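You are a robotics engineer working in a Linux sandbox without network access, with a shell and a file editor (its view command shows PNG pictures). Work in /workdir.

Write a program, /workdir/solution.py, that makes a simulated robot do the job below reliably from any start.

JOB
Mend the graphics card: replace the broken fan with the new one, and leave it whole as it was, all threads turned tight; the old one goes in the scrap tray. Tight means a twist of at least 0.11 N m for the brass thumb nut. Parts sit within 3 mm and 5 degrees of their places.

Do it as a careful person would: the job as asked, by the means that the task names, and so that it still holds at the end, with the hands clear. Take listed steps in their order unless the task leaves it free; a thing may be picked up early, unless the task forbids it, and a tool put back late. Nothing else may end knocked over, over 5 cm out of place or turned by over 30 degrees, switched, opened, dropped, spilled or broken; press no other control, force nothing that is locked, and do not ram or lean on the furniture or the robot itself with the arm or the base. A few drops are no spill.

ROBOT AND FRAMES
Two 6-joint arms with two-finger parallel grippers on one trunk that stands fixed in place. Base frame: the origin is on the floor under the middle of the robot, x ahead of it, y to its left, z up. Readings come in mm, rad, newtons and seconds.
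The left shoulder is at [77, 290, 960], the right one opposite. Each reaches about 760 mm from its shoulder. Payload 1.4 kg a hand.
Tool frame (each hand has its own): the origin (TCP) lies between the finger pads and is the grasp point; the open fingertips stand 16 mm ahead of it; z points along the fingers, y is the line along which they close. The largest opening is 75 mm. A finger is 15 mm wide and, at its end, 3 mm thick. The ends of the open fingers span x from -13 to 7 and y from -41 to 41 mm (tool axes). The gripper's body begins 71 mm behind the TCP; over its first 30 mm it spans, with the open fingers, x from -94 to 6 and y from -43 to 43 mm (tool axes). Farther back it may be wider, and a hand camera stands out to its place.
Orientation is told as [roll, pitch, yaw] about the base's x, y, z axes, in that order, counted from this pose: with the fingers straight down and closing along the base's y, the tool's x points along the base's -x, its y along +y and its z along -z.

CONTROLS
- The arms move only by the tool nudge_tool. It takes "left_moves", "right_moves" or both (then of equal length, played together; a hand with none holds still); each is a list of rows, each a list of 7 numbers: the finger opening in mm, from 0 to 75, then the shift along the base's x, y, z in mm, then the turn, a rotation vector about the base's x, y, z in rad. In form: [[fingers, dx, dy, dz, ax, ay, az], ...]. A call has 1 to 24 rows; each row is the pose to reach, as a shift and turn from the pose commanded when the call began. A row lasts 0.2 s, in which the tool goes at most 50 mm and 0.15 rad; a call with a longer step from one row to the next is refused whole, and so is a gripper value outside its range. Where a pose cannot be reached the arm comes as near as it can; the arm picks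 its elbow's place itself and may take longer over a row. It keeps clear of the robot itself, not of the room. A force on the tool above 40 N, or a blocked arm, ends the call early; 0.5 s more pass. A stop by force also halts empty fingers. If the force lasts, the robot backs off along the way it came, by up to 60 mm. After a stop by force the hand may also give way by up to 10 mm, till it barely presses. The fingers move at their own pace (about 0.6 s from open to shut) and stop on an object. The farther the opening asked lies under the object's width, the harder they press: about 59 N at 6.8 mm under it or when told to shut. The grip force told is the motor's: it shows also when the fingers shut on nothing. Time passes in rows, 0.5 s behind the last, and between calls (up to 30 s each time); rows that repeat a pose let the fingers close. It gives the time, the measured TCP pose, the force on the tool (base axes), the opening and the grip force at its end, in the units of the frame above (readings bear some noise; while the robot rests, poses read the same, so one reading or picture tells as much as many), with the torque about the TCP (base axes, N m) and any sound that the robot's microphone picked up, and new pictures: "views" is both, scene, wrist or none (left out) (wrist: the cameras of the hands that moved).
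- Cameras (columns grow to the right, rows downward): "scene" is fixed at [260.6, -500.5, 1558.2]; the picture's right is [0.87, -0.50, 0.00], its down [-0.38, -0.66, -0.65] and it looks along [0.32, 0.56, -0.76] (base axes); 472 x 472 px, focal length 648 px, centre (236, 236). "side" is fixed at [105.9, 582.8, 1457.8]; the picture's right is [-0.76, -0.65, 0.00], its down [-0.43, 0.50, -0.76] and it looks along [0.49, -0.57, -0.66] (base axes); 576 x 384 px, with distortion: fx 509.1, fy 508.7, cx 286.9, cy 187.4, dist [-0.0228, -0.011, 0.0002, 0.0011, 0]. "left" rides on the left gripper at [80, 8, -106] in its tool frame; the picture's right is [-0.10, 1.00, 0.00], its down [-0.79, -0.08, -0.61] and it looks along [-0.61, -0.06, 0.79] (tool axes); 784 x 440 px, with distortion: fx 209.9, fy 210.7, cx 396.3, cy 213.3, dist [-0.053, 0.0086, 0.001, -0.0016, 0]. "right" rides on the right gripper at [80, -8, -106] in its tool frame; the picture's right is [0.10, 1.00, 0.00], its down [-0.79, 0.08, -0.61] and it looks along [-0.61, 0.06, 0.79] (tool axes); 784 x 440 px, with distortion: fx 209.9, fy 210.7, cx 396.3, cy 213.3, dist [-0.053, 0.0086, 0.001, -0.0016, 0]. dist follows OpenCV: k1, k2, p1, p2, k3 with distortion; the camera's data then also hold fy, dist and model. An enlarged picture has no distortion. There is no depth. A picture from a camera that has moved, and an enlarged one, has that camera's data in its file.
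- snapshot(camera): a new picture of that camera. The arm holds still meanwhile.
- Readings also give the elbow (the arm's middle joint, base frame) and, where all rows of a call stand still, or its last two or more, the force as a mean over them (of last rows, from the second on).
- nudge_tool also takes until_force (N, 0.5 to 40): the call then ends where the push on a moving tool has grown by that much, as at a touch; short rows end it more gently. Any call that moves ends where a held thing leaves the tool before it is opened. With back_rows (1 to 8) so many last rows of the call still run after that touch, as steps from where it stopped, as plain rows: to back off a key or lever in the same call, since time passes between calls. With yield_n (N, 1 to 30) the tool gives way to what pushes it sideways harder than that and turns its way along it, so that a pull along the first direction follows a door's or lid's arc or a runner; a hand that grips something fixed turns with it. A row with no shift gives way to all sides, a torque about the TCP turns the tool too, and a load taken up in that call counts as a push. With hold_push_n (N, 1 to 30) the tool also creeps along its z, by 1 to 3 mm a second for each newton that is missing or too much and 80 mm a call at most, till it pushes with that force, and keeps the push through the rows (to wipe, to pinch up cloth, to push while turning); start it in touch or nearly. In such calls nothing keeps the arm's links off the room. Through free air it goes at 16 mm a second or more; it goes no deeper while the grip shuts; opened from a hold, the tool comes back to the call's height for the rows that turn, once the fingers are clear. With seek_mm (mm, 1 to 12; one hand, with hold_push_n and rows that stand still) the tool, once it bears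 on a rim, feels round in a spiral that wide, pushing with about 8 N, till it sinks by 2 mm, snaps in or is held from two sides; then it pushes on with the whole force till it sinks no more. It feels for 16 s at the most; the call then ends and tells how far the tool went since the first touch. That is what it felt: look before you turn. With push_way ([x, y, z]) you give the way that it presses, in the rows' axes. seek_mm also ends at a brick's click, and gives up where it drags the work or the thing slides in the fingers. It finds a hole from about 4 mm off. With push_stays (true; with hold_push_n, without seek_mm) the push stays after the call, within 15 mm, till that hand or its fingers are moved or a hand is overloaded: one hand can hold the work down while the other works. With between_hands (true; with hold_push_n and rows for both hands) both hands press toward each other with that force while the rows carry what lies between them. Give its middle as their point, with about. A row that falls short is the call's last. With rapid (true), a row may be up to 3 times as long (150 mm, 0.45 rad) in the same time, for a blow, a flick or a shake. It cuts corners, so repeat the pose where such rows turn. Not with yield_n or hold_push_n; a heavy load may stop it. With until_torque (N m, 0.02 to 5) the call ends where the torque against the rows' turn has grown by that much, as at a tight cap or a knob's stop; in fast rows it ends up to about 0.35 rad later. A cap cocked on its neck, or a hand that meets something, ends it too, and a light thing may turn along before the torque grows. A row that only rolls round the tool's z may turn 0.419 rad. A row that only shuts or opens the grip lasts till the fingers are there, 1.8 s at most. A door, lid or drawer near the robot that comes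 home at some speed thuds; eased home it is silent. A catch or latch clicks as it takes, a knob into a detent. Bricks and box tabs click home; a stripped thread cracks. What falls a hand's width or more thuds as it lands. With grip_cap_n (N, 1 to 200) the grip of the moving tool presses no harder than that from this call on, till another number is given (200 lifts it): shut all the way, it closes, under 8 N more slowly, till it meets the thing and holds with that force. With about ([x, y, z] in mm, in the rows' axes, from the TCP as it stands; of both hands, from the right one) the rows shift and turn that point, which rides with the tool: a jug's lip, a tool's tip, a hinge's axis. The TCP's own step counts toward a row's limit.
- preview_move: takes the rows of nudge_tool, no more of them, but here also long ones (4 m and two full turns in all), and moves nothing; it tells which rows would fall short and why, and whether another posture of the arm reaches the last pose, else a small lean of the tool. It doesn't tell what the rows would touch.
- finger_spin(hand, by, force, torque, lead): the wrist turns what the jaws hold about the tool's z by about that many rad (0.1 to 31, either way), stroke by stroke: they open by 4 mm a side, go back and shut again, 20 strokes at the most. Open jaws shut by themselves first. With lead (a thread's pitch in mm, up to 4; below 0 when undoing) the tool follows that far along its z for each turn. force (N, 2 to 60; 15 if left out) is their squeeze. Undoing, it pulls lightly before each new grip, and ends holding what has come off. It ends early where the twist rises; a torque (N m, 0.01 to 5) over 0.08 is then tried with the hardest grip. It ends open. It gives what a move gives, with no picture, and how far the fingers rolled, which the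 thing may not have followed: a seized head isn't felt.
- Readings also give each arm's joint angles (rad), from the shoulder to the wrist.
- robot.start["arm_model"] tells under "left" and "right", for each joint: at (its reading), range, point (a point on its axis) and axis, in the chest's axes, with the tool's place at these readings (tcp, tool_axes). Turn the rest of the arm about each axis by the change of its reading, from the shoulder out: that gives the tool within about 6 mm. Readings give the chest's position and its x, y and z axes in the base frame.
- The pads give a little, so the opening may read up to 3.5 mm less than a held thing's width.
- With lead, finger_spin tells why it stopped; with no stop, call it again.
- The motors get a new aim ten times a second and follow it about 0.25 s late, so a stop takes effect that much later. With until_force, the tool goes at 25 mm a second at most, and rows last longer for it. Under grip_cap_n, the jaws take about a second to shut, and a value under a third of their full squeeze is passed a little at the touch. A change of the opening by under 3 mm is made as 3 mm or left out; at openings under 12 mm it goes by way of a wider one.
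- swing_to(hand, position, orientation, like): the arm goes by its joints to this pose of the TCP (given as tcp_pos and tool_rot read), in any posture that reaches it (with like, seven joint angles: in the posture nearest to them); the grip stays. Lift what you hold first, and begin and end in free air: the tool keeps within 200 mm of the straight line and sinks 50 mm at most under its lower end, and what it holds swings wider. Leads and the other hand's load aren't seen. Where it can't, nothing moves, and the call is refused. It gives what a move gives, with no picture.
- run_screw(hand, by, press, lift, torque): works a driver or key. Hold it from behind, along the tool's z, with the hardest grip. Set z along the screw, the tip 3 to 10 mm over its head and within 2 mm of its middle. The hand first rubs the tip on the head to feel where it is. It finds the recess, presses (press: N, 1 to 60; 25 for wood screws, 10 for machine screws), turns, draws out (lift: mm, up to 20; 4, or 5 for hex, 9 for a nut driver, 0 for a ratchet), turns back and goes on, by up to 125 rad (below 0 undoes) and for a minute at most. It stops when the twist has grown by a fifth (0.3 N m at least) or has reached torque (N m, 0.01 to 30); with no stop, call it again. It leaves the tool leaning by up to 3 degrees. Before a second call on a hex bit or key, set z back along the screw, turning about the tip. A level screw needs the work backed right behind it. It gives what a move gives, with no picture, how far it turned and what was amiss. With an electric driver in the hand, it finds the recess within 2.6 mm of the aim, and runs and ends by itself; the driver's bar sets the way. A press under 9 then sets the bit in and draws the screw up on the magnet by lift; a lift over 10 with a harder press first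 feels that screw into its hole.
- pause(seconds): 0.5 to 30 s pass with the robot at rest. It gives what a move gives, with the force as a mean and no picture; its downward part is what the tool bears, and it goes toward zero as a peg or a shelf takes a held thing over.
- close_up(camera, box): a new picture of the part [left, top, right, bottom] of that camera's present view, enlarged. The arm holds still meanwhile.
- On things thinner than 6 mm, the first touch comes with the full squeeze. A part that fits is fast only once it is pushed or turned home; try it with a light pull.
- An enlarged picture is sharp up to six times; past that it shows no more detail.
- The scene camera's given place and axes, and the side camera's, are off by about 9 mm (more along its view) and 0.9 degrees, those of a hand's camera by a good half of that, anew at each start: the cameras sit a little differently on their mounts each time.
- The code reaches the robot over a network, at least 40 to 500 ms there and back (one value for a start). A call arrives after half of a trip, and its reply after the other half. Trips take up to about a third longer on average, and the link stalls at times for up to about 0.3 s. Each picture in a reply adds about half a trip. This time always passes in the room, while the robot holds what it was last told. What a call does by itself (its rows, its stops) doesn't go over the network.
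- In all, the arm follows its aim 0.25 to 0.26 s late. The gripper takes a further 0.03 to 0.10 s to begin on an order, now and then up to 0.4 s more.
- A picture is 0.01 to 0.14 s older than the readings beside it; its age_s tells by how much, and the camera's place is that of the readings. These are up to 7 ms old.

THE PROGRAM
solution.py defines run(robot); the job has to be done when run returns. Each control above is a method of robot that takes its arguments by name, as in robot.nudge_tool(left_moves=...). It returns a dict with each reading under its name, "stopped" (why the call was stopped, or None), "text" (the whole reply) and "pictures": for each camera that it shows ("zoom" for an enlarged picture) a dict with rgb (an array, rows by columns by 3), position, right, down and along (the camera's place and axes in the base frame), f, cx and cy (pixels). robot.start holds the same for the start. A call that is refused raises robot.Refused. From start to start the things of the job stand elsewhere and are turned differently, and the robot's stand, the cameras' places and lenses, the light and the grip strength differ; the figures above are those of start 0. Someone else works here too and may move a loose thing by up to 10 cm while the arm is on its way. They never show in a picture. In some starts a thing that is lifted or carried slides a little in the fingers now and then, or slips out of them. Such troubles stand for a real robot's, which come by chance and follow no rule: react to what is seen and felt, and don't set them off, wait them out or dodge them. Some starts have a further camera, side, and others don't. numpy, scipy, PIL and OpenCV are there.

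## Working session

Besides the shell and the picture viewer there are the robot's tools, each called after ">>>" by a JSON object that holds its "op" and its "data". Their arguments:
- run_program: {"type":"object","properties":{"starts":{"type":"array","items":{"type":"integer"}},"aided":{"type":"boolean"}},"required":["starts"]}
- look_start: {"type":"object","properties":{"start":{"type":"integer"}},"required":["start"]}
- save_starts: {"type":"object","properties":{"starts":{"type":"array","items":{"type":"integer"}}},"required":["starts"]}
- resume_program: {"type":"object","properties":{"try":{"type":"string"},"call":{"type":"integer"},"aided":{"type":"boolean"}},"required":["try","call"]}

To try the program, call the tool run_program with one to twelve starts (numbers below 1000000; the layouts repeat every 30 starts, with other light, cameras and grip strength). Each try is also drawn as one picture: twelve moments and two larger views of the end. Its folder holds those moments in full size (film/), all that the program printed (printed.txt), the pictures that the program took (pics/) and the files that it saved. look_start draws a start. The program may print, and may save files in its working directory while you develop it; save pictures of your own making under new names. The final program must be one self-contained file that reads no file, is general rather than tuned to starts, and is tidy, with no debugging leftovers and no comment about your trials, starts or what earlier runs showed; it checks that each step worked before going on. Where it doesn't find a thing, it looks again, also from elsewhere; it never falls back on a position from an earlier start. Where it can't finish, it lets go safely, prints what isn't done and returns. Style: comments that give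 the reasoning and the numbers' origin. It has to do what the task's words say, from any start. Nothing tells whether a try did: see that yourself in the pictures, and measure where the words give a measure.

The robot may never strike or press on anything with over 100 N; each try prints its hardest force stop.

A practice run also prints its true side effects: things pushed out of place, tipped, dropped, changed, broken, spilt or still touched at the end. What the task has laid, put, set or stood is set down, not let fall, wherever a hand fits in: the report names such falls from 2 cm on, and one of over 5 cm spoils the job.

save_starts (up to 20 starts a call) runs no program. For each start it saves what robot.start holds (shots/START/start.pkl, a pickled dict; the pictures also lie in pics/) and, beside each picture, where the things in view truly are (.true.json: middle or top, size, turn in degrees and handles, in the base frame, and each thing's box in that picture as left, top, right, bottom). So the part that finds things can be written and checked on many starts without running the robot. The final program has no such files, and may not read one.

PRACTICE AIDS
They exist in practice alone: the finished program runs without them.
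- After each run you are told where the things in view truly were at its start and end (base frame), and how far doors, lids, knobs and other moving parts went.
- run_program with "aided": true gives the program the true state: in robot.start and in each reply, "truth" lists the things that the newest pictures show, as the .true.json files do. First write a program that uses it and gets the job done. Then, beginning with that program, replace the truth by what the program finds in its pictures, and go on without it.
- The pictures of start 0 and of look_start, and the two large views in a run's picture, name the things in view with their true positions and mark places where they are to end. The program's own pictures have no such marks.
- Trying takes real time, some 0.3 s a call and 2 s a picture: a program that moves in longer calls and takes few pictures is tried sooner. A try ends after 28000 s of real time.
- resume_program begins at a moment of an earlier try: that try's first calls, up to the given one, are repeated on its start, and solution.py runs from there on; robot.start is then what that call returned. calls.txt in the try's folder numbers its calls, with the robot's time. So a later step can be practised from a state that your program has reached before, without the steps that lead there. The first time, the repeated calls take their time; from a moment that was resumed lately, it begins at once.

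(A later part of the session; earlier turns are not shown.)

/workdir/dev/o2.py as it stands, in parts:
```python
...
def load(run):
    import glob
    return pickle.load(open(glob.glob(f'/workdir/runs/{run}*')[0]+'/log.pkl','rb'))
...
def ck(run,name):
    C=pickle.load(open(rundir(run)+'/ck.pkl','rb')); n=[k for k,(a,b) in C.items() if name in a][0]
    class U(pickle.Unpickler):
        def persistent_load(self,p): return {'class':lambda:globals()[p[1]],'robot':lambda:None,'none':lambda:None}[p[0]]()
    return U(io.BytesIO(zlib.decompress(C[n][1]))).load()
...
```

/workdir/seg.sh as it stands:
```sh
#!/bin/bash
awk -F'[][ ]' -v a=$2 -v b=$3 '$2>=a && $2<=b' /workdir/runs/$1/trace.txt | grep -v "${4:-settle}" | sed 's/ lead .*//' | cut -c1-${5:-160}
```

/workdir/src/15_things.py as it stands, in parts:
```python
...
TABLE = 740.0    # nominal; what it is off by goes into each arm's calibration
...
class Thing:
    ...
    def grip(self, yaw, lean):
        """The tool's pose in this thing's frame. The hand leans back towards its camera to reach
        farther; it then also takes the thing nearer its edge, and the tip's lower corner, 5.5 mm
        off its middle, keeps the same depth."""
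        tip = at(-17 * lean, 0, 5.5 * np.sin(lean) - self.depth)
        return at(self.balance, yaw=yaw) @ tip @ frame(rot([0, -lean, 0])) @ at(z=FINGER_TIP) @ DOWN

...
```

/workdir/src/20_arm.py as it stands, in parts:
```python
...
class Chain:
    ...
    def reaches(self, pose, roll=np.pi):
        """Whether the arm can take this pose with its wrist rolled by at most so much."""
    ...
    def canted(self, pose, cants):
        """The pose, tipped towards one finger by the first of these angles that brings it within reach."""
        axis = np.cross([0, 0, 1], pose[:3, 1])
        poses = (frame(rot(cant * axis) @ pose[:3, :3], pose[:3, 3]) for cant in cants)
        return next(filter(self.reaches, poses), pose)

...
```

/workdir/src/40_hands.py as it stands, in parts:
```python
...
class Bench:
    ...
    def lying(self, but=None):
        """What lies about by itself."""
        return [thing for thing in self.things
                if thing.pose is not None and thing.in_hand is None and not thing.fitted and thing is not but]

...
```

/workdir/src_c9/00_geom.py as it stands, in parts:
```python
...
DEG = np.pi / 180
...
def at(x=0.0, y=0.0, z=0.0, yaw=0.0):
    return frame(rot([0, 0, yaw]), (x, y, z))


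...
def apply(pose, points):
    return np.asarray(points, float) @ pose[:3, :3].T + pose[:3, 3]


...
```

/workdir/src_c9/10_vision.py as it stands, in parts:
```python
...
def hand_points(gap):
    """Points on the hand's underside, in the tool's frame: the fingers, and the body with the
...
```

>>> {"op": "run_program", "data": {"starts": [120,121,122,123,125,127,132,133,134,135,136,137], "aided": true}}

```text
start 120: the program ran to its end; ended at 1073 s after 602 calls; force stops 0; side effects: none; picture: runs/031_start120/film.png
truly, at the start (base frame, mm): graphics card middle [445.0, 84.0, 760.0], turned -44.0 degrees; blue fan middle [433.0, 99.0, 764.0], turned -44.0 degrees; new fan middle [358.0, -89.0, 745.0], turned -90.0 degrees; fan shroud middle [453.0, 80.0, 763.0], turned -44.0 degrees; brass thumb nut middle [405.0, 126.0, 780.0], turned -44.0 degrees; brass thumb nut middle [502.0, 33.0, 780.0], turned -44.0 degrees; broken fan middle [474.0, 60.0, 764.0], turned -44.0 degrees; scrap tray top [570.0, -150.0, 744.0], turned -90.0 degrees; scrap tray middle [570.0, -150.0, 753.0], turned -90.0 degrees
truly, at the end (base frame, mm): graphics card middle [453.0, 81.0, 760.0], turned -44.0 degrees; blue fan middle [441.0, 96.0, 764.0], turned -44.0 degrees; new fan middle [482.0, 58.0, 764.0], turned -44.0 degrees; fan shroud middle [461.0, 78.0, 763.0], turned -44.0 degrees; brass thumb nut middle [412.0, 123.0, 780.0], turned 20.0 degrees; brass thumb nut middle [510.0, 31.0, 780.0], turned 149.0 degrees; broken fan middle [558.0, -130.0, 749.0], turned -143.0 degrees; scrap tray top [570.0, -150.0, 744.0], turned -90.0 degrees; scrap tray middle [570.0, -150.0, 753.0], turned -90.0 degrees
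Trying to put the broken fan in the scrap tray: DROPPED broken fan.
Trying to fit the new fan: DROPPED new fan.
Trying to fit the new fan: DROPPED new fan.
The fan is replaced, both nuts are tight, and the broken fan is in the scrap tray.
calls 602 sim 1072.5 real 1523

start 121: the program ran to its end; ended at 1009 s after 543 calls; force stops 0; side effects: none; picture: runs/031_start121/film.png
truly, at the start (base frame, mm): graphics card middle [318.0, 313.0, 760.0], turned -112.0 degrees; blue fan middle [327.0, 330.0, 764.0], turned -112.0 degrees; new fan middle [471.0, 153.0, 745.0], turned 18.0 degrees; fan shroud middle [317.0, 304.0, 763.0], turned -112.0 degrees; brass thumb nut middle [342.0, 366.0, 780.0], turned -112.0 degrees; brass thumb nut middle [292.0, 242.0, 780.0], turned -112.0 degrees; broken fan middle [307.0, 278.0, 764.0], turned -112.0 degrees; scrap tray top [278.0, 51.0, 744.0], turned 89.0 degrees; scrap tray middle [278.0, 51.0, 753.0], turned 89.0 degrees
truly, at the end (base frame, mm): graphics card middle [321.0, 313.0, 760.0], turned -112.0 degrees; blue fan middle [331.0, 329.0, 764.0], turned -112.0 degrees; new fan middle [310.0, 277.0, 764.0], turned 68.0 degrees; fan shroud middle [321.0, 302.0, 763.0], turned -112.0 degrees; brass thumb nut middle [345.0, 366.0, 780.0], turned -91.0 degrees; brass thumb nut middle [296.0, 241.0, 780.0], turned -142.0 degrees; broken fan middle [277.0, 48.0, 749.0], turned 120.0 degrees; scrap tray top [276.0, 50.0, 744.0], turned 89.0 degrees; scrap tray middle [276.0, 50.0, 753.0], turned 89.0 degrees; leaflet middle [706.0, 304.0, 873.0], turned -84.0 degrees
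Trying to take off the shroud: DROPPED shroud.
Trying to put the broken fan in the scrap tray: DROPPED broken fan.
Trying to put the broken fan in the scrap tray: DROPPED broken fan.
The fan is replaced, both nuts are tight, and the broken fan is in the scrap tray.
calls 543 sim 1009.1 real 1444

start 122: the program ran to its end; ended at 687 s after 275 calls; force stops 0; side effects: none; picture: runs/031_start122/film.png
truly, at the start (base frame, mm): graphics card middle [467.0, 124.0, 760.0], turned -96.0 degrees; blue fan middle [472.0, 143.0, 764.0], turned -96.0 degrees; new fan middle [621.0, -97.0, 745.0], turned 156.0 degrees; fan shroud middle [469.0, 115.0, 763.0], turned -96.0 degrees; brass thumb nut middle [476.0, 182.0, 780.0], turned -96.0 degrees; brass thumb nut middle [462.0, 49.0, 780.0], turned -96.0 degrees; broken fan middle [467.0, 87.0, 764.0], turned -96.0 degrees; scrap tray top [440.0, -205.0, 744.0], turned -64.0 degrees; scrap tray middle [440.0, -205.0, 753.0], turned -64.0 degrees; leaflet middle [747.0, 213.0, 873.0], turned -82.0 degrees
truly, at the end (base frame, mm): graphics card middle [444.0, 129.0, 760.0], turned -94.0 degrees; blue fan middle [448.0, 148.0, 764.0], turned -94.0 degrees; new fan middle [667.0, -57.0, 745.0], turned 154.0 degrees; fan shroud middle [499.0, 373.0, 749.0], turned -5.0 degrees; brass thumb nut middle [454.0, 285.0, 748.0], turned -49.0 degrees; brass thumb nut middle [420.0, -27.0, 748.0], turned -2.0 degrees; broken fan middle [452.0, -178.0, 749.0], turned -146.0 degrees; scrap tray top [440.0, -205.0, 744.0], turned -64.0 degrees; scrap tray middle [440.0, -205.0, 753.0], turned -64.0 degrees
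Trying to put the broken fan in the scrap tray: DROPPED broken fan.
Trying to fit the new fan: the new fan is not where it was.
Trying to fit the new fan: the new fan is out of reach.
Trying to fit the new fan: the new fan is out of reach.
Trying to fit the new fan: the new fan is out of reach.
Trying to fit the new fan: the new fan is out of reach.
Trying to fit the new fan: the new fan is out of reach.
Trying to fit the new fan: the new fan is out of reach.
Trying to fit the new fan: the new fan is out of reach.
Not done: fit the new fan; fit the shroud; screw on the thumb nut at the card's end; screw on the thumb nut by the bracket; put the card back; take the hands clear
calls 275 sim 687.0 real 905

start 123: the program ran to its end; ended at 1154 s after 535 calls; force stops 0; side effects: none; picture: runs/031_start123/film.png
truly, at the start (base frame, mm): graphics card middle [415.0, 101.0, 760.0], turned -112.0 degrees; blue fan middle [425.0, 117.0, 764.0], turned -112.0 degrees; new fan middle [490.0, -119.0, 745.0], turned -160.0 degrees; fan shroud middle [415.0, 91.0, 763.0], turned -112.0 degrees; brass thumb nut middle [440.0, 154.0, 780.0], turned -112.0 degrees; brass thumb nut middle [390.0, 29.0, 780.0], turned -112.0 degrees; broken fan middle [405.0, 65.0, 764.0], turned -112.0 degrees; scrap tray top [630.0, -22.0, 744.0], turned -41.0 degrees; leaflet middle [620.0, 385.0, 873.0], turned -60.0 degrees; scrap tray middle [630.0, -22.0, 753.0], turned -41.0 degrees
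truly, at the end (base frame, mm): graphics card middle [417.0, 98.0, 760.0], turned -114.0 degrees; blue fan middle [428.0, 114.0, 764.0], turned -114.0 degrees; new fan middle [405.0, 63.0, 764.0], turned -114.0 degrees; fan shroud middle [416.0, 88.0, 763.0], turned -114.0 degrees; brass thumb nut middle [443.0, 150.0, 780.0], turned -46.0 degrees; brass thumb nut middle [389.0, 27.0, 780.0], turned -153.0 degrees; broken fan middle [629.0, -24.0, 749.0], turned -151.0 degrees; scrap tray top [630.0, -22.0, 744.0], turned -41.0 degrees; leaflet middle [620.0, 385.0, 873.0], turned -60.0 degrees
Trying to put the broken fan in the scrap tray: DROPPED broken fan.
The fan is replaced, both nuts are tight, and the broken fan is in the scrap tray.
calls 535 sim 1154.3 real 1567

start 125: the program ran to its end; ended at 1015 s after 500 calls; force stops 0; side effects: none; picture: runs/031_start125/film.png
truly, at the start (base frame, mm): graphics card middle [555.0, 151.0, 760.0], turned -131.0 degrees; blue fan middle [570.0, 163.0, 764.0], turned -131.0 degrees; new fan middle [525.0, -223.0, 745.0], turned 167.0 degrees; fan shroud middle [552.0, 142.0, 763.0], turned -131.0 degrees; brass thumb nut middle [595.0, 193.0, 780.0], turned -131.0 degrees; brass thumb nut middle [508.0, 91.0, 780.0], turned -131.0 degrees; broken fan middle [534.0, 121.0, 764.0], turned -131.0 degrees; scrap tray top [670.0, -150.0, 744.0], turned -90.0 degrees; scrap tray middle [670.0, -150.0, 753.0], turned -90.0 degrees
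truly, at the end (base frame, mm): graphics card middle [491.0, 308.0, 760.0], turned -89.0 degrees; blue fan middle [494.0, 327.0, 764.0], turned -89.0 degrees; new fan middle [485.0, 353.0, 781.0], turned -119.0 degrees; fan shroud middle [550.0, 85.0, 749.0], turned -119.0 degrees; brass thumb nut middle [470.0, 457.0, 748.0], turned -44.0 degrees; brass thumb nut middle [471.0, 144.0, 748.0], turned -52.0 degrees; broken fan middle [670.0, -148.0, 749.0], turned -90.0 degrees; scrap tray top [670.0, -150.0, 744.0], turned -90.0 degrees
Trying to put the broken fan in the scrap tray: DROPPED broken fan.
Trying to fit the new fan: DROPPED new fan.
Trying to fit the new fan: the new fan is not where it was.
Trying to fit the new fan: the new fan is not where it was.
Trying to fit the new fan: the new fan is not where it was.
Trying to fit the new fan: the new fan is not where it was.
Trying to fit the new fan: the new fan is not where it was.
Trying to fit the new fan: the new fan is not where it was.
Trying to fit the new fan: the new fan is not where it was.
Not done: fit the new fan; fit the shroud; screw on the thumb nut at the card's end; screw on the thumb nut by the bracket; put the card back; take the hands clear
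calls 500 sim 1014.6 real 1389

start 127: the program ran to its end; ended at 1172 s after 622 calls; force stops 0; side effects: none; picture: runs/031_start127/film.png
truly, at the start (base frame, mm): graphics card middle [496.0, 115.0, 760.0], turned -70.0 degrees; blue fan middle [492.0, 135.0, 764.0], turned -70.0 degrees; new fan middle [327.0, 146.0, 745.0], turned 122.0 degrees; fan shroud middle [502.0, 108.0, 763.0], turned -70.0 degrees; brass thumb nut middle [478.0, 171.0, 780.0], turned -70.0 degrees; brass thumb nut middle [525.0, 45.0, 780.0], turned -70.0 degrees; broken fan middle [511.0, 82.0, 764.0], turned -70.0 degrees; scrap tray top [374.0, -131.0, 744.0], turned 13.0 degrees; scrap tray middle [374.0, -131.0, 753.0], turned 13.0 degrees; leaflet middle [731.0, 197.0, 873.0], turned -84.0 degrees
truly, at the end (base frame, mm): graphics card middle [501.0, 117.0, 760.0], turned -70.0 degrees; blue fan middle [497.0, 136.0, 764.0], turned -70.0 degrees; new fan middle [517.0, 84.0, 764.0], turned 110.0 degrees; fan shroud middle [507.0, 111.0, 763.0], turned -70.0 degrees; brass thumb nut middle [483.0, 173.0, 780.0], turned -39.0 degrees; brass thumb nut middle [530.0, 47.0, 780.0], turned -60.0 degrees; broken fan middle [380.0, -130.0, 749.0], turned -149.0 degrees; scrap tray top [374.0, -131.0, 744.0], turned 13.0 degrees; scrap tray middle [374.0, -131.0, 753.0], turned 13.0 degrees
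Trying to take off the shroud: DROPPED shroud.
Trying to take off the shroud: DROPPED shroud.
Trying to take off the shroud: DROPPED shroud.
The fan is replaced, both nuts are tight, and the broken fan is in the scrap tray.
calls 622 sim 1171.6 real 1670

start 132: the program ran to its end; ended at 1140 s after 512 calls; force stops 0; side effects: none; picture: runs/031_start132/film.png
truly, at the start (base frame, mm): graphics card middle [414.0, 196.0, 760.0], turned -134.0 degrees; blue fan middle [430.0, 208.0, 764.0], turned -134.0 degrees; new fan middle [492.0, 0.0, 745.0], turned -54.0 degrees; fan shroud middle [410.0, 188.0, 763.0], turned -134.0 degrees; brass thumb nut middle [457.0, 236.0, 780.0], turned -134.0 degrees; brass thumb nut middle [364.0, 139.0, 780.0], turned -134.0 degrees; broken fan middle [391.0, 168.0, 764.0], turned -134.0 degrees; scrap tray top [570.0, -150.0, 744.0], turned -90.0 degrees; scrap tray middle [570.0, -150.0, 753.0], turned -90.0 degrees
truly, at the end (base frame, mm): graphics card middle [420.0, 198.0, 760.0], turned -134.0 degrees; blue fan middle [436.0, 209.0, 764.0], turned -134.0 degrees; new fan middle [397.0, 169.0, 764.0], turned 46.0 degrees; fan shroud middle [416.0, 188.0, 763.0], turned -134.0 degrees; brass thumb nut middle [463.0, 238.0, 780.0], turned -119.0 degrees; brass thumb nut middle [370.0, 141.0, 780.0], turned -163.0 degrees; broken fan middle [566.0, -152.0, 749.0], turned -151.0 degrees; scrap tray top [570.0, -150.0, 744.0], turned -90.0 degrees; scrap tray middle [570.0, -150.0, 753.0], turned -90.0 degrees
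Trying to put the broken fan in the scrap tray: DROPPED broken fan.
Trying to fit the new fan: DROPPED new fan.
The fan is replaced, both nuts are tight, and the broken fan is in the scrap tray.
calls 512 sim 1139.8 real 1527

start 133: the program ran to its end; ended at 1199 s after 566 calls; force stops 0; side effects: none; picture: runs/031_start133/film.png
truly, at the start (base frame, mm): graphics card middle [553.0, 225.0, 760.0], turned -51.0 degrees; blue fan middle [543.0, 242.0, 764.0], turned -51.0 degrees; new fan middle [328.0, -154.0, 745.0], turned 42.0 degrees; fan shroud middle [561.0, 220.0, 763.0], turned -51.0 degrees; brass thumb nut middle [519.0, 272.0, 780.0], turned -51.0 degrees; brass thumb nut middle [603.0, 168.0, 780.0], turned -51.0 degrees; broken fan middle [579.0, 198.0, 764.0], turned -51.0 degrees; scrap tray top [434.0, -5.0, 744.0], turned 81.0 degrees; scrap tray middle [434.0, -5.0, 753.0], turned 81.0 degrees
truly, at the end (base frame, mm): graphics card middle [549.0, 231.0, 760.0], turned -49.0 degrees; blue fan middle [540.0, 247.0, 764.0], turned -49.0 degrees; new fan middle [576.0, 205.0, 764.0], turned -49.0 degrees; fan shroud middle [558.0, 226.0, 763.0], turned -49.0 degrees; brass thumb nut middle [513.0, 277.0, 780.0], turned 16.0 degrees; brass thumb nut middle [601.0, 176.0, 780.0], turned -73.0 degrees; broken fan middle [434.0, -8.0, 749.0], turned -91.0 degrees; scrap tray top [435.0, -5.0, 744.0], turned 81.0 degrees; scrap tray middle [435.0, -5.0, 753.0], turned 81.0 degrees
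Trying to take off the shroud: DROPPED shroud.
Trying to take off the shroud: DROPPED shroud.
Trying to take off the shroud: DROPPED shroud.
The fan is replaced, both nuts are tight, and the broken fan is in the scrap tray.
calls 566 sim 1198.5 real 1701

start 134: the program ran to its end; ended at 1004 s after 482 calls; force stops 0; side effects: none; picture: runs/031_start134/film.png
truly, at the start (base frame, mm): graphics card middle [384.0, 259.0, 760.0], turned -75.0 degrees; blue fan middle [381.0, 278.0, 764.0], turned -75.0 degrees; new fan middle [506.0, 125.0, 745.0], turned 113.0 degrees; fan shroud middle [389.0, 251.0, 763.0], turned -75.0 degrees; brass thumb nut middle [371.0, 316.0, 780.0], turned -75.0 degrees; brass thumb nut middle [406.0, 187.0, 780.0], turned -75.0 degrees; broken fan middle [396.0, 224.0, 764.0], turned -75.0 degrees; scrap tray top [375.0, -44.0, 744.0], turned 5.0 degrees; scrap tray middle [375.0, -44.0, 753.0], turned 5.0 degrees
truly, at the end (base frame, mm): graphics card middle [381.0, 259.0, 760.0], turned -77.0 degrees; blue fan middle [380.0, 279.0, 764.0], turned -77.0 degrees; new fan middle [393.0, 225.0, 764.0], turned 13.0 degrees; fan shroud middle [386.0, 252.0, 763.0], turned -77.0 degrees; brass thumb nut middle [371.0, 317.0, 780.0], turned -12.0 degrees; brass thumb nut middle [402.0, 186.0, 780.0], turned -63.0 degrees; broken fan middle [381.0, -40.0, 749.0], turned -119.0 degrees; scrap tray top [375.0, -44.0, 744.0], turned 5.0 degrees; scrap tray middle [375.0, -44.0, 753.0], turned 5.0 degrees
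Trying to take off the shroud: DROPPED shroud.
Trying to put the broken fan in the scrap tray: DROPPED broken fan.
The fan is replaced, both nuts are tight, and the broken fan is in the scrap tray.
calls 482 sim 1003.8 real 1383

start 135: the program ran to its end; ended at 1060 s after 550 calls; force stops 0; side effects: none; picture: runs/031_start135/film.png
truly, at the start (base frame, mm): graphics card middle [412.0, 116.0, 760.0], turned -54.0 degrees; blue fan middle [403.0, 133.0, 764.0], turned -54.0 degrees; new fan middle [370.0, -179.0, 745.0], turned -123.0 degrees; fan shroud middle [420.0, 110.0, 763.0], turned -54.0 degrees; brass thumb nut middle [380.0, 164.0, 780.0], turned -54.0 degrees; brass thumb nut middle [459.0, 56.0, 780.0], turned -54.0 degrees; broken fan middle [436.0, 88.0, 764.0], turned -54.0 degrees; scrap tray top [520.0, -100.0, 744.0], turned -90.0 degrees; scrap tray middle [520.0, -100.0, 753.0], turned -90.0 degrees; leaflet middle [675.0, 260.0, 873.0], turned -91.0 degrees
truly, at the end (base frame, mm): graphics card middle [405.0, 113.0, 760.0], turned -54.0 degrees; blue fan middle [396.0, 131.0, 764.0], turned -54.0 degrees; new fan middle [429.0, 85.0, 764.0], turned -144.0 degrees; fan shroud middle [412.0, 109.0, 763.0], turned -54.0 degrees; brass thumb nut middle [373.0, 162.0, 780.0], turned 7.0 degrees; brass thumb nut middle [452.0, 54.0, 780.0], turned 3.0 degrees; broken fan middle [532.0, -102.0, 749.0], turned -59.0 degrees; scrap tray top [519.0, -100.0, 744.0], turned -90.0 degrees; scrap tray middle [519.0, -100.0, 753.0], turned -90.0 degrees; leaflet middle [675.0, 260.0, 873.0], turned -91.0 degrees
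Trying to put the broken fan in the scrap tray: DROPPED broken fan.
Trying to put the broken fan in the scrap tray: DROPPED broken fan.
Trying to put the broken fan in the scrap tray: DROPPED broken fan.
The fan is replaced, both nuts are tight, and the broken fan is in the scrap tray.
calls 550 sim 1060.2 real 1482

start 136: the program ran to its end; ended at 1290 s after 710 calls; force stops 0; side effects: none; picture: runs/031_start136/film.png
truly, at the start (base frame, mm): graphics card middle [433.0, 118.0, 760.0], turned -20.0 degrees; blue fan middle [416.0, 127.0, 764.0], turned -20.0 degrees; new fan middle [458.0, -147.0, 745.0], turned -112.0 degrees; fan shroud middle [442.0, 118.0, 763.0], turned -20.0 degrees; brass thumb nut middle [379.0, 140.0, 780.0], turned -20.0 degrees; brass thumb nut middle [506.0, 95.0, 780.0], turned -20.0 degrees; broken fan middle [469.0, 108.0, 764.0], turned -20.0 degrees; scrap tray top [570.0, -150.0, 744.0], turned -90.0 degrees; scrap tray middle [570.0, -150.0, 753.0], turned -90.0 degrees
truly, at the end (base frame, mm): graphics card middle [449.0, 112.0, 760.0], turned -19.0 degrees; blue fan middle [432.0, 121.0, 764.0], turned -19.0 degrees; new fan middle [485.0, 103.0, 764.0], turned -109.0 degrees; fan shroud middle [458.0, 113.0, 763.0], turned -20.0 degrees; brass thumb nut middle [395.0, 134.0, 780.0], turned -100.0 degrees; brass thumb nut middle [522.0, 91.0, 780.0], turned -10.0 degrees; broken fan middle [583.0, -157.0, 749.0], turned -59.0 degrees; scrap tray top [570.0, -150.0, 744.0], turned -90.0 degrees; scrap tray middle [570.0, -150.0, 753.0], turned -90.0 degrees
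Trying to put the broken fan in the scrap tray: DROPPED broken fan.
Trying to put the broken fan in the scrap tray: the broken fan is not where it was.
Trying to put the broken fan in the scrap tray: the broken fan is not where it was.
Trying to put the broken fan in the scrap tray: DROPPED broken fan.
Trying to fit the shroud: DROPPED shroud.
The fan is replaced, both nuts are tight, and the broken fan is in the scrap tray.
calls 710 sim 1289.9 real 1870

start 137: the program ran to its end; ended at 1197 s after 534 calls; force stops 0; side effects: none; picture: runs/031_start137/film.png
truly, at the start (base frame, mm): graphics card middle [510.0, 346.0, 760.0], turned -103.0 degrees; blue fan middle [517.0, 364.0, 764.0], turned -103.0 degrees; new fan middle [333.0, 108.0, 745.0], turned -134.0 degrees; fan shroud middle [511.0, 337.0, 763.0], turned -103.0 degrees; brass thumb nut middle [526.0, 402.0, 780.0], turned -103.0 degrees; brass thumb nut middle [496.0, 271.0, 780.0], turned -103.0 degrees; broken fan middle [505.0, 309.0, 764.0], turned -103.0 degrees; scrap tray top [379.0, -10.0, 744.0], turned -166.0 degrees; scrap tray middle [379.0, -10.0, 753.0], turned -166.0 degrees
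truly, at the end (base frame, mm): graphics card middle [505.0, 345.0, 760.0], turned -103.0 degrees; blue fan middle [513.0, 362.0, 764.0], turned -103.0 degrees; new fan middle [500.0, 308.0, 764.0], turned -13.0 degrees; fan shroud middle [507.0, 335.0, 763.0], turned -103.0 degrees; brass thumb nut middle [522.0, 401.0, 780.0], turned -51.0 degrees; brass thumb nut middle [491.0, 270.0, 780.0], turned -97.0 degrees; broken fan middle [380.0, -11.0, 749.0], turned 150.0 degrees; scrap tray top [379.0, -10.0, 744.0], turned -166.0 degrees; scrap tray middle [379.0, -10.0, 753.0], turned -166.0 degrees
Trying to screw on the thumb nut at the card's end: the thumb nut at the card's end is not where it was.
The fan is replaced, both nuts are tight, and the broken fan is in the scrap tray.
calls 534 sim 1196.4 real 1633
```

```bash
cd /workdir; ./seg.sh 031_start122 228 275 | head -60; python3 - <<'E'
exec(open('dev/o2.py').read())
L=load('031_start122')
print([ (i+1,l[0]) for i,l in enumerate(L) if i>235 and l[2].get('pictures')])
E
```

```text
[239 537.0]   picked [435.1  99.7 790.1 -94.3   0.6] F [-0.9, -0.4, -3.2] T [0.07, -0.07, -0.02] gap 48.6
[240 542.5] DROP broken fan 15 17 [ 447.4 -170.   791.5 -145.7    0.4]
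[241 544.1] TROUBLE DROPPED broken fan
[241 544.1]   let_go [ 447.2 -170.   790.9 -145.7    0.4] F [-1.8, -1.1, -0.5] T [0.02, -0.04, 0.02] gap 61.6
[245 548.7]      fit broken fan span 20.0 n 108/138 0.78  [-23.2  -0.3 -28.1   0.3  -0.9   0.4] 0.3s
[245 548.7]   scan right broken fan True [ 452.4 -168.9  750.  -145.6    0. ] truth@245 [452, -178, 749, -146, 0]
[247 548.7]      fit scrap tray span 35.0 n 74/119 0.62  [-43.5  29.3   8.7  -0.    0.1  -1.1] 0.5s
[247 548.7]   scan right scrap tray True [ 445.4 -193.9  774.7   26.2    0. ] truth@247 [440, -205, 753, -64, 0]
[247 548.7] CHECKPOINT fit the new fan
[248 555.8]    travelled right [ 270. -360.  950.] miss [ 2.4  2.7  0.6  0.1 -0.2 -0.1]
[249 560.2]    travelled left [439. 128. 872.] miss [ 3.5  1.  -1.3 -0.2 -0.1 -0.1]
[250 560.2]      fit card span 7.5 n 249/275 0.91  [-0.3 -1.4  0.  -0.3 -0.8  0.7] 0.1s
[250 560.2]    saw card [437.  128.8 772.2 -93.6   0.7] learnt truth@250 [444, 129, 760, -94, 0]
[251 564.8]    travelled left [441. 179. 832.] miss [ 0.7  0.3 -0.   0.2 -0.   0. ]
[252 564.8]      fit card span 7.5 n 275/295 0.93  [ 0.   0.9 -1.5 -0.2  0.7  0.2] 0.1s
[252 564.8]    saw card [438.1 128.7 771.  -93.4   0.5] learnt truth@252 [444, 129, 760, -94, 0]
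[254 572.9]    travelled left [436.  79. 831.] miss [ 0.5  2.  -1.2  0.2  0.1 -0.3]
[255 572.9]      fit card span 7.5 n 211/234 0.90  [ 0.8  0.7  1.6  0.  -0.2 -0.1] 0.1s
[255 572.9]    saw card [438.6 128.  772.4 -93.4   0.4] learnt truth@255 [444, 129, 760, -94, 0]
[255 572.9]   pick right new fan lean 40 roll -0.78 stretch 0.938 strain 48
[256 587.5]    travelled left [270. 360. 950.] miss [ 0.9 -2.2 -2.4 -0.3  0.2  0.1]
[258 595.0]    travelled right [598. -78. 818.] miss [-0.4 -0.3 -3.3 -0.1  0.2 -0. ]
[259 595.0]      fit new fan span 7.5 n 149/158 0.94  [ 1.9 -0.   0.5  0.5 -0.5 -1.3] 0.1s
[259 595.0]    saw new fan [618.8 -87.1 749.9 -23.2   0.2] learnt truth@259 [621, -97, 745, 156, 0]
[261 597.9]      fit new fan span 7.5 n 13/161 0.08 FAIL [ 5.2  7.4  0.4 -7.   1.7 -1.8] 0.1s
[262 597.9]      fit new fan span 33 n 61/136 0.45 FAIL [ 83.3  53.3 -27.4  -2.9   3.    3.1] 0.4s
[262 597.9]      fit new fan span 33 n 31/143 0.22 FAIL [ 60.3  34.1 -25.2  -8.7  11.4  34.4] 1.8s
[264 597.9]      fit new fan span 20.0 n 123/132 0.93  [ 89.2  30.8 -31.5  -0.   -0.2  -2.1] 0.2s
[264 597.9]   scan right new fan True [664.7 -47.5 750.  -25.2   0. ] truth@264 [667, -57, 745, 154, 0]
[264 597.9] TROUBLE the new fan is not where it was
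[265 605.5] TROUBLE the new fan is out of reach
[266 616.8] TROUBLE the new fan is out of reach
[267 628.2] TROUBLE the new fan is out of reach
[268 638.1] TROUBLE the new fan is out of reach
[269 647.7] TROUBLE the new fan is out of reach
[270 657.5] TROUBLE the new fan is out of reach
[271 667.3] TROUBLE the new fan is out of reach
[273 679.5]    travelled left [270. 360. 950.] miss [ 3.2  1.3  2.8  0.4 -1.1 -0.1]
[275 687.0]    travelled right [ 270. -360.  950.] miss [ 0.6  0.2  0.3  0.1  0.1 -0.2]
[(244, 'snapshot'), (245, 'close_up'), (246, 'snapshot'), (247, 'close_up'), (250, 'close_up'), (252, 'close_up'), (255, 'close_up'), (259, 'close_up'), (261, 'close_up'), (262, 'close_up'), (263, 'snapshot'), (264, 'close_up')]
```

View /workdir/runs/031_start122/film.png

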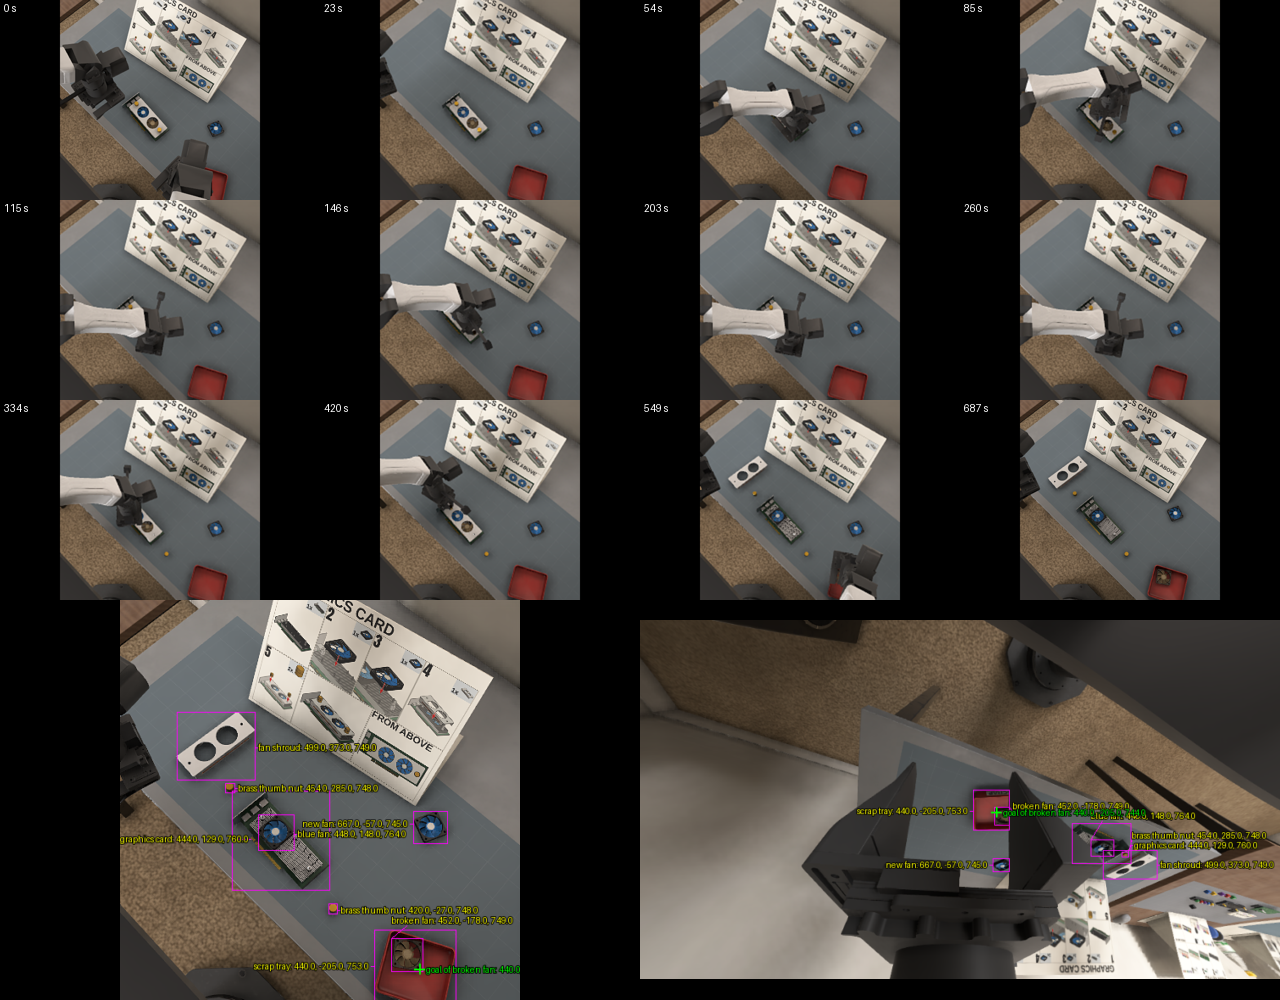

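```bash
cd /workdir; cat jumps.py; python3 jumps.py 2>&1 | tail -60 | cut -c1-170
```

```text
# things that moved between two truths while no hand was near them
exec(open('dev/o2.py').read())
for r in sorted(sum((glob.glob(f'runs/{a}*') for a in sys.argv[1:]),[])):
    r=r.split('/')[1]
    try: L=load(r)
    except Exception: continue
    last={}; tcp={}
    for i,(n,k,o) in enumerate(L):
        for s in('left','right'):
            if s+'_tcp_pos' in o: tcp[s]=(np.array(o[s+'_tcp_pos']),o[s+'_finger_gap'],o[s+'_grip_force'])
        for nm,(c,j,touched) in list(last.items()):
            if any(min(np.linalg.norm(p-x) for x in c)<45 for p,g,f in tcp.values()): last[nm]=(c,j,True)
        T={}
        for t in o.get('truth') or []:
            if 'centre' in t: T.setdefault(t['name'],[]).append(np.array(t['centre']))
        for nm,c in T.items():
            if 'nut' in nm and len(c)<2: continue
            if nm in last and not last[nm][2]:
                d=max(min(np.linalg.norm(x-y) for y in last[nm][0]) for x in c)
                if d>20 and (nm in('graphics card','scrap tray','leaflet') or 'graphics card' not in T or 'graphics card' not in last or np.linalg.norm(T['graphics card'][0]-cardwas)<8): print(r,last[nm][1]+1,i+1,nm,[x.round().tolist() for x in last[nm][0]],'->',[x.round().tolist() for x in c],'card',T.get('graphics card'),[v[0].round().tolist() for v in tcp.values()])
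            last[nm]=(c,i,any(min(np.linalg.norm(p-x) for x in c)<45 for p,g,f in tcp.values()))
        if 'graphics card' in T: cardwas=T['graphics card'][0]
```

```bash
cd /workdir; cat lay.py; python3 lay.py | cut -c1-170
```

```text
import json,glob,pickle
import numpy as np
def things(s):
    th={}
    for f in glob.glob(f'/workdir/shots/{s}/pics/*.true.json'):
        for t in json.load(open(f))['things']:
            if 'centre' in t: th.setdefault(t['name'],{})[tuple(t['centre'])]=t
    return {k:list(v.values()) for k,v in th.items()}
if __name__=='__main__':
  for s in range(30):
    th=things(s)
    d=pickle.load(open(f'shots/{s}/start.pkl','rb'))
    f=lambda n:(f"{th[n][0]['centre'][0]:4.0f},{th[n][0]['centre'][1]:5.0f},{th[n][0]['yaw']:5.0f}" if n in th else ' '*16)
    print(f'{s:2d}','sh',f('fan shroud'),'| new',f('new fan'),'| tray',f('scrap tray'),'| leaf',f('leaflet'),'|',len(d['pictures']),[round(x) for x in d['left_tcp_pos']],[round(x) for x in d['right_tcp_pos']],th['graphics card'][0]['foot_top_z'], set(th)-{'fan shroud','new fan','scrap tray','leaflet','graphics card','blue fan','broken fan','brass thumb nut'} or '')
 0 sh  453,   80,  -44 | new  358,  -89,  -90 | tray  570, -150,  -90 | leaf                  | 4 [307, 128, 1007] [260, -75, 1004] [740.0, 780.0] 
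 1 sh  317,  304, -112 | new  471,  153,   18 | tray  278,   51,   89 | leaf  706,  304,  -84 | 4 [320, 438, 958] [270, 1, 959] [740.0, 780.0] 
 2 sh  469,  115,  -96 | new  621,  -97,  156 | tray  440, -205,  -64 | leaf                  | 4 [299, 147, 1013] [265, -64, 960] [740.0, 780.0] 
 3 sh  415,   91, -112 | new  490, -119, -160 | tray  630,  -22,  -41 | leaf  620,  385,  -60 | 4 [290, 163, 986] [311, -116, 958] [740.0, 780.0] 
 4 sh  474,  125,  -45 | new  634,  106,  177 | tray  438, -153,   23 | leaf                  | 4 [276, 188, 1017] [269, -41, 960] [740.0, 780.0] 
 5 sh  552,  142, -131 | new  525, -223,  167 | tray  670, -150,  -90 | leaf                  | 4 [291, 164, 986] [316, -102, 958] [740.0, 780.0] 
 6 sh  444,  162, -130 | new  596,  174,  -16 | tray  558,  -62,  -63 | leaf                  | 4 [345, 307, 958] [269, -19, 960] [740.0, 780.0] 
 7 sh  502,  108,  -70 | new  327,  146,  122 | tray  374, -131,   13 | leaf  731,  196,  -84 | 4 [324, 227, 958] [266, -45, 959] [740.0, 780.0] 
 8 sh  431,  259, -148 | new  385,  103,  176 | tray  564,   50,  168 | leaf                  | 4 [342, 401, 958] [270, 8, 959] [740.0, 780.0] 
 9 sh  462,   34, -105 | new  300,  151, -157 | tray  651,  -56,  -45 | leaf  600,  364,  -38 | 4 [354, 175, 958] [307, -124, 988] [740.0, 780.0] 
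10 sh  550,   96,  -67 | new  365, -101,    7 | tray  570, -150,  -90 | leaf                  | 4 [311, 538, 959] [314, -106, 959] [740.0, 780.0] 
11 sh  527,  257, -155 | new  543,   55,  121 | tray  423,  -82,  -67 | leaf                  | 4 [306, 250, 958] [269, -10, 959] [740.0, 780.0] 
12 sh  410,  188, -134 | new  492,    0,  -54 | tray  570, -150,  -90 | leaf  725,  198,  -79 | 4 [338, 290, 958] [266, -43, 959] [740.0, 780.0] 
13 sh  561,  220,  -51 | new  328, -154,   42 | tray  434,   -5,   81 | leaf                  | 4 [312, 244, 957] [269, -23, 958] [740.0, 780.0] 
14 sh  389,  251,  -75 | new  506,  125,  113 | tray  375,  -44,    5 | leaf                  | 4 [288, 372, 958] [269, 14, 959] [740.0, 780.0] 
15 sh  420,  111,  -54 | new  370, -178, -123 | tray  520, -100,  -90 | leaf  675,  260,  -91 | 4 [288, 169, 1007] [318, -94, 958] [740.0, 780.0] 
16 sh  442,  118,  -20 | new  458, -147, -112 | tray  570, -150,  -90 | leaf                  | 4 [334, 213, 983] [312, -114, 958] [740.0, 780.0] 
17 sh  511,  337, -103 | new  333,  108, -134 | tray  379,  -10, -166 | leaf                  | 4 [243, 311, 958] [268, 37, 959] [740.0, 780.0] 
18 sh  437,  182, -137 | new  282,  -59,  -46 | tray  435,  -33,   -7 | leaf                  | 4 [289, 271, 958] [266, -55, 959] [740.0, 780.0] 
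19 sh  467,  205,  -24 | new  460,  -57,  166 | tray  570, -150,  -90 | leaf                  | 4 [329, 222, 958] [269, -45, 958] [740.0, 780.0] 
20 sh  555,   89, -104 | new  437,  -32,   88 | tray  520, -250,  -90 | leaf                  | 4 [256, 471, 1001] [260, -70, 1007] [740.0, 780.0] 
21 sh  531,  103,  -69 | new  344, -178,  177 | tray  515, -129,  137 | leaf                  | 4 [298, 145, 1023] [311, -120, 989] [740.0, 780.0] 
22 sh  382,  158,  -59 | new  414,    9,   32 | tray  539,  108,   -2 | leaf                  | 4 [306, 248, 957] [271, 3, 960] [740.0, 780.0] 
23 sh  539,   72, -100 | new  353,  -50,   51 | tray  448, -257,  -38 | leaf  762,    8,  -81 | 4 [378, 201, 959] [253, -97, 1001] [740.0, 780.0] 
24 sh  445,  212,  -76 | new  591,  133,   42 | tray  570, -150,  -90 | leaf                  | 4 [319, 232, 1018] [269, -36, 958] [740.0, 780.0] 
25 sh  461,  261,  -55 | new  353, -112,  -54 | tray  486,   42,   53 | leaf                  | 4 [297, 262, 958] [269, 8, 985] [740.0, 780.0] 
26 sh  439,  183, -119 | new  369,  -81,   54 | tray  520,  -50,  -90 | leaf  685,  283,  -98 | 4 [337, 205, 958] [269, -20, 959] [740.0, 780.0] 
27 sh  493,   52,  -91 | new  596,   34,   45 | tray                  | leaf                  | 4 [344, 193, 958] [263, -75, 1015] [740.0, 780.0] 
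28 sh  514,  158, -140 | new  377,  -81,   88 | tray  517, -102,  -59 | leaf  763,  270,  -86 | 4 [344, 191, 958] [258, -85, 1012] [740.0, 780.0] 
29 sh  551,   98,  -29 | new  328, -182,   45 | tray  471, -121, -133 | leaf                  | 4 [316, 532, 960] [314, -102, 959] [740.0, 780.0] 
```

```bash
cd /workdir; python3 jumps.py 01 02 03 2>&1 | grep -v "broken fan" | sed 's/card \[array.*//' | cut -c1-150 | tail -70
```

```text
022_start61 265 266 fan shroud [[334.0, 354.0, 816.0]] -> [[440.0, 348.0, 779.0]] 
022_start61 267 268 fan shroud [[440.0, 348.0, 779.0]] -> [[442.0, 346.0, 750.0]] 
022_start61 283 284 fan shroud [[442.0, 347.0, 750.0]] -> [[440.0, 347.0, 771.0]] 
022_start61 284 285 fan shroud [[440.0, 347.0, 771.0]] -> [[333.0, 357.0, 789.0]] 
022_start61 289 290 fan shroud [[331.0, 356.0, 784.0]] -> [[331.0, 355.0, 812.0]] 
022_start61 290 291 fan shroud [[331.0, 355.0, 812.0]] -> [[436.0, 331.0, 779.0]] 
022_start61 292 293 fan shroud [[436.0, 331.0, 778.0]] -> [[441.0, 330.0, 750.0]] 
022_start61 303 304 fan shroud [[442.0, 329.0, 750.0]] -> [[442.0, 329.0, 772.0]] 
022_start61 304 305 fan shroud [[442.0, 329.0, 772.0]] -> [[335.0, 356.0, 788.0]] 
022_start61 307 308 fan shroud [[335.0, 356.0, 788.0]] -> [[334.0, 356.0, 817.0]] 
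022_start61 308 309 fan shroud [[334.0, 356.0, 817.0]] -> [[439.0, 348.0, 780.0]] 
022_start61 310 311 fan shroud [[439.0, 348.0, 780.0]] -> [[441.0, 346.0, 750.0]] 
022_start61 322 323 fan shroud [[441.0, 345.0, 750.0]] -> [[439.0, 345.0, 771.0]] 
022_start61 323 324 fan shroud [[439.0, 345.0, 771.0]] -> [[335.0, 356.0, 790.0]] 
022_start61 330 331 fan shroud [[334.0, 355.0, 780.0]] -> [[333.0, 357.0, 809.0]] 
022_start61 331 332 fan shroud [[333.0, 357.0, 809.0]] -> [[440.0, 344.0, 781.0]] 
022_start61 333 334 fan shroud [[440.0, 344.0, 781.0]] -> [[441.0, 344.0, 751.0]] 
022_start66 164 165 graphics card [[441.0, 178.0, 760.0]] -> [[480.0, 277.0, 760.0]] 
022_start66 178 179 graphics card [[480.0, 277.0, 760.0]] -> [[506.0, 157.0, 760.0]] 
022_start71 234 235 scrap tray [[423.0, -82.0, 753.0]] -> [[425.0, -55.0, 753.0]] 
024_start61 84 85 graphics card [[331.0, 396.0, 760.0]] -> [[316.0, 445.0, 760.0]] 
024_start61 143 144 graphics card [[297.0, 469.0, 760.0]] -> [[268.0, 504.0, 760.0]] 
024_start61 198 199 graphics card [[280.0, 529.0, 760.0]] -> [[244.0, 562.0, 760.0]] 
024_start61 218 219 graphics card [[244.0, 562.0, 760.0]] -> [[209.0, 529.0, 760.0]] 
024_start62 51 52 graphics card [[446.0, 135.0, 760.0]] -> [[433.0, 205.0, 760.0]] 
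024_start62 65 66 graphics card [[433.0, 205.0, 760.0]] -> [[419.0, 293.0, 760.0]] 
024_start64 61 62 graphics card [[437.0, 121.0, 760.0]] -> [[442.0, 213.0, 760.0]] 
024_start64 90 91 graphics card [[442.0, 213.0, 760.0]] -> [[417.0, 267.0, 760.0]] 
024_start64 108 109 graphics card [[417.0, 267.0, 760.0]] -> [[391.0, 342.0, 760.0]] 
024_start64 131 132 graphics card [[390.0, 343.0, 760.0]] -> [[355.0, 377.0, 760.0]] 
024_start64 148 149 graphics card [[356.0, 378.0, 760.0]] -> [[269.0, 333.0, 30.0]] 
024_start72 39 40 graphics card [[415.0, 196.0, 760.0]] -> [[443.0, 263.0, 760.0]] 
024_start72 61 62 graphics card [[442.0, 264.0, 760.0]] -> [[418.0, 291.0, 760.0]] 
024_start72 76 77 graphics card [[418.0, 291.0, 760.0]] -> [[380.0, 320.0, 760.0]] 
024_start72 95 96 graphics card [[380.0, 320.0, 760.0]] -> [[326.0, 352.0, 760.0]] 
024_start72 134 135 graphics card [[398.0, 306.0, 760.0]] -> [[338.0, 369.0, 760.0]] 
024_start73 65 66 graphics card [[457.0, 300.0, 760.0]] -> [[470.0, 374.0, 760.0]] 
024_start73 84 85 graphics card [[468.0, 375.0, 760.0]] -> [[441.0, 408.0, 760.0]] 
024_start73 102 103 graphics card [[440.0, 408.0, 760.0]] -> [[388.0, 426.0, 760.0]] 
024_start73 118 119 graphics card [[387.0, 427.0, 760.0]] -> [[301.0, 459.0, 760.0]] 
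024_start73 134 135 graphics card [[301.0, 460.0, 760.0]] -> [[188.0, 295.0, 20.0]] 
024_start75 54 55 graphics card [[399.0, 134.0, 760.0]] -> [[377.0, 213.0, 760.0]] 
024_start75 127 128 graphics card [[400.0, 186.0, 760.0]] -> [[375.0, 230.0, 760.0]] 
024_start75 151 152 graphics card [[376.0, 231.0, 760.0]] -> [[350.0, 278.0, 760.0]] 
024_start75 170 171 graphics card [[350.0, 279.0, 760.0]] -> [[311.0, 310.0, 760.0]] 
024_start75 190 191 graphics card [[311.0, 310.0, 760.0]] -> [[275.0, 350.0, 760.0]] 
024_start75 232 233 graphics card [[370.0, 348.0, 760.0]] -> [[318.0, 386.0, 760.0]] 
024_start75 251 252 graphics card [[319.0, 386.0, 760.0]] -> [[255.0, 434.0, 760.0]] 
024_start76 53 54 graphics card [[439.0, 145.0, 760.0]] -> [[421.0, 233.0, 760.0]] 
024_start76 70 71 graphics card [[420.0, 234.0, 760.0]] -> [[386.0, 304.0, 760.0]] 
024_start76 101 102 graphics card [[386.0, 304.0, 760.0]] -> [[350.0, 384.0, 760.0]] 
024_start76 123 124 graphics card [[350.0, 384.0, 760.0]] -> [[296.0, 448.0, 760.0]] 
024_start77 102 103 graphics card [[449.0, 395.0, 760.0]] -> [[446.0, 451.0, 760.0]] 
024_start77 118 119 graphics card [[447.0, 450.0, 760.0]] -> [[411.0, 473.0, 760.0]] 
024_start77 147 148 graphics card [[410.0, 470.0, 760.0]] -> [[365.0, 475.0, 760.0]] 
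024_start77 164 165 graphics card [[364.0, 476.0, 760.0]] -> [[278.0, 497.0, 760.0]] 
026_start79 241 242 fan shroud [[448.0, 106.0, 749.0]] -> [[486.0, 49.0, 749.0]] 
027_start81 225 226 new fan [[344.0, -178.0, 745.0]] -> [[326.0, -229.0, 745.0]] 
027_start88 262 263 new fan [[384.0, 14.0, 745.0]] -> [[462.0, 56.0, 745.0]] 
029_start45 229 230 new fan [[370.0, -179.0, 745.0]] -> [[413.0, -226.0, 745.0]] 
030_start121 264 265 fan shroud [[353.0, 306.0, 775.0]] -> [[319.0, 38.0, 784.0]] 
030_start121 264 265 brass thumb nut [[361.0, 459.0, 748.0], [377.0, 191.0, 748.0]] -> [[361.0, 459.0, 748.0], [378.0, -4.0, 748.0]] 
030_start121 264 265 scrap tray [[278.0, 51.0, 753.0]] -> [[259.0, -19.0, 753.0]] 
030_start124 289 290 new fan [[634.0, 106.0, 745.0]] -> [[622.0, 11.0, 745.0]] 
030_start125 45 46 brass thumb nut [[513.0, 368.0, 797.0], [471.0, 241.0, 797.0]] -> [[490.0, 377.0, 796.0], [497.0, 243.0, 793.0]] 
030_start125 609 610 graphics card [[476.0, 374.0, 764.0]] -> [[567.0, 343.0, 794.0]] 
030_start125 616 617 graphics card [[561.0, 345.0, 808.0]] -> [[493.0, 333.0, 768.0]] 
030_start125 677 678 graphics card [[486.0, 340.0, 766.0]] -> [[590.0, 353.0, 794.0]] 
030_start125 684 685 graphics card [[579.0, 352.0, 800.0]] -> [[484.0, 314.0, 767.0]] 
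030_start128 167 168 brass thumb nut [[448.0, 387.0, 748.0], [466.0, 164.0, 748.0]] -> [[361.0, 390.0, 748.0], [466.0, 164.0, 748.0]] 
```

```bash
cd /workdir; cat > t.py <<'E'
exec(open('dev/o2.py').read())
J=ck('031_start122','fit the new')
a=J.right; ch=a.chain; fan=J.card.new_fan
print(ch.foot,ch.length,ch.wrist,ch.points[1])
def R(thing,grip,rel,z=None,roll=1.8):
    best=0
    for r in range(400,850,2):
        p=thing.lying(ch.foot[0]+r,ch.foot[1],rel)
        if z: p=at(z=z)@p
        p=p@grip
        if all(ch.reaches(ch.canted(q,thing.cants),roll) for q in (p,at(z=60)@p)): best=r
    return best
for lean in (0,22,32,40,45,50):
    print(lean,[R(fan,fan.grip(0,lean*DEG),d*DEG) for d in (0,10,20,30,45,60,90)], 'lowest body',[apply(fan.lying(0,0,0)@fan.grip(0,lean*DEG),p)[:,2].min().round()-TABLE for p in hand_points(68)])
c=J.card; c.shroud.fitted=True
for lean in (0,22,32,40,45,50):
    print('card',lean,[R(c,c.grip(0,lean*DEG),d*DEG) for d in (0,10,20,30,45,60,75,90)])
g=J.ground; print(g.GRID[g.mat>0].min(0), g.GRID[g.mat>0].max(0))
E
python3 t.py
```

```text
[  60.  -299.9] 516.329971846169 [ -43.6     0.73 -240.27] [  77.4 -290.   960.1]
0 [470, 470, 472, 474, 482, 490, 512] lowest body [np.float64(2.0), np.float64(89.0)]
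22 [574, 574, 572, 566, 556, 542, 510] lowest body [np.float64(2.0), np.float64(69.0)]
32 [624, 622, 616, 606, 586, 562, 504] lowest body [np.float64(2.0), np.float64(46.0)]
40 [660, 658, 650, 638, 610, 574, 0] lowest body [np.float64(2.0), np.float64(27.0)]
45 [682, 680, 670, 654, 622, 582, 0] lowest body [np.float64(2.0), np.float64(14.0)]
50 [704, 700, 690, 672, 634, 588, 0] lowest body [np.float64(2.0), np.float64(2.0)]
card 0 [470, 478, 488, 498, 516, 532, 548, 560]
card 22 [576, 584, 590, 594, 594, 586, 574, 556]
card 32 [626, 632, 636, 636, 626, 606, 580, 548]
card 40 [664, 670, 670, 666, 648, 618, 580, 0]
card 45 [686, 692, 690, 682, 660, 624, 580, 0]
card 50 [706, 712, 710, 698, 670, 628, 578, 0]
[ 342.5 -440.     0. ] [800. 640.   0.]
```

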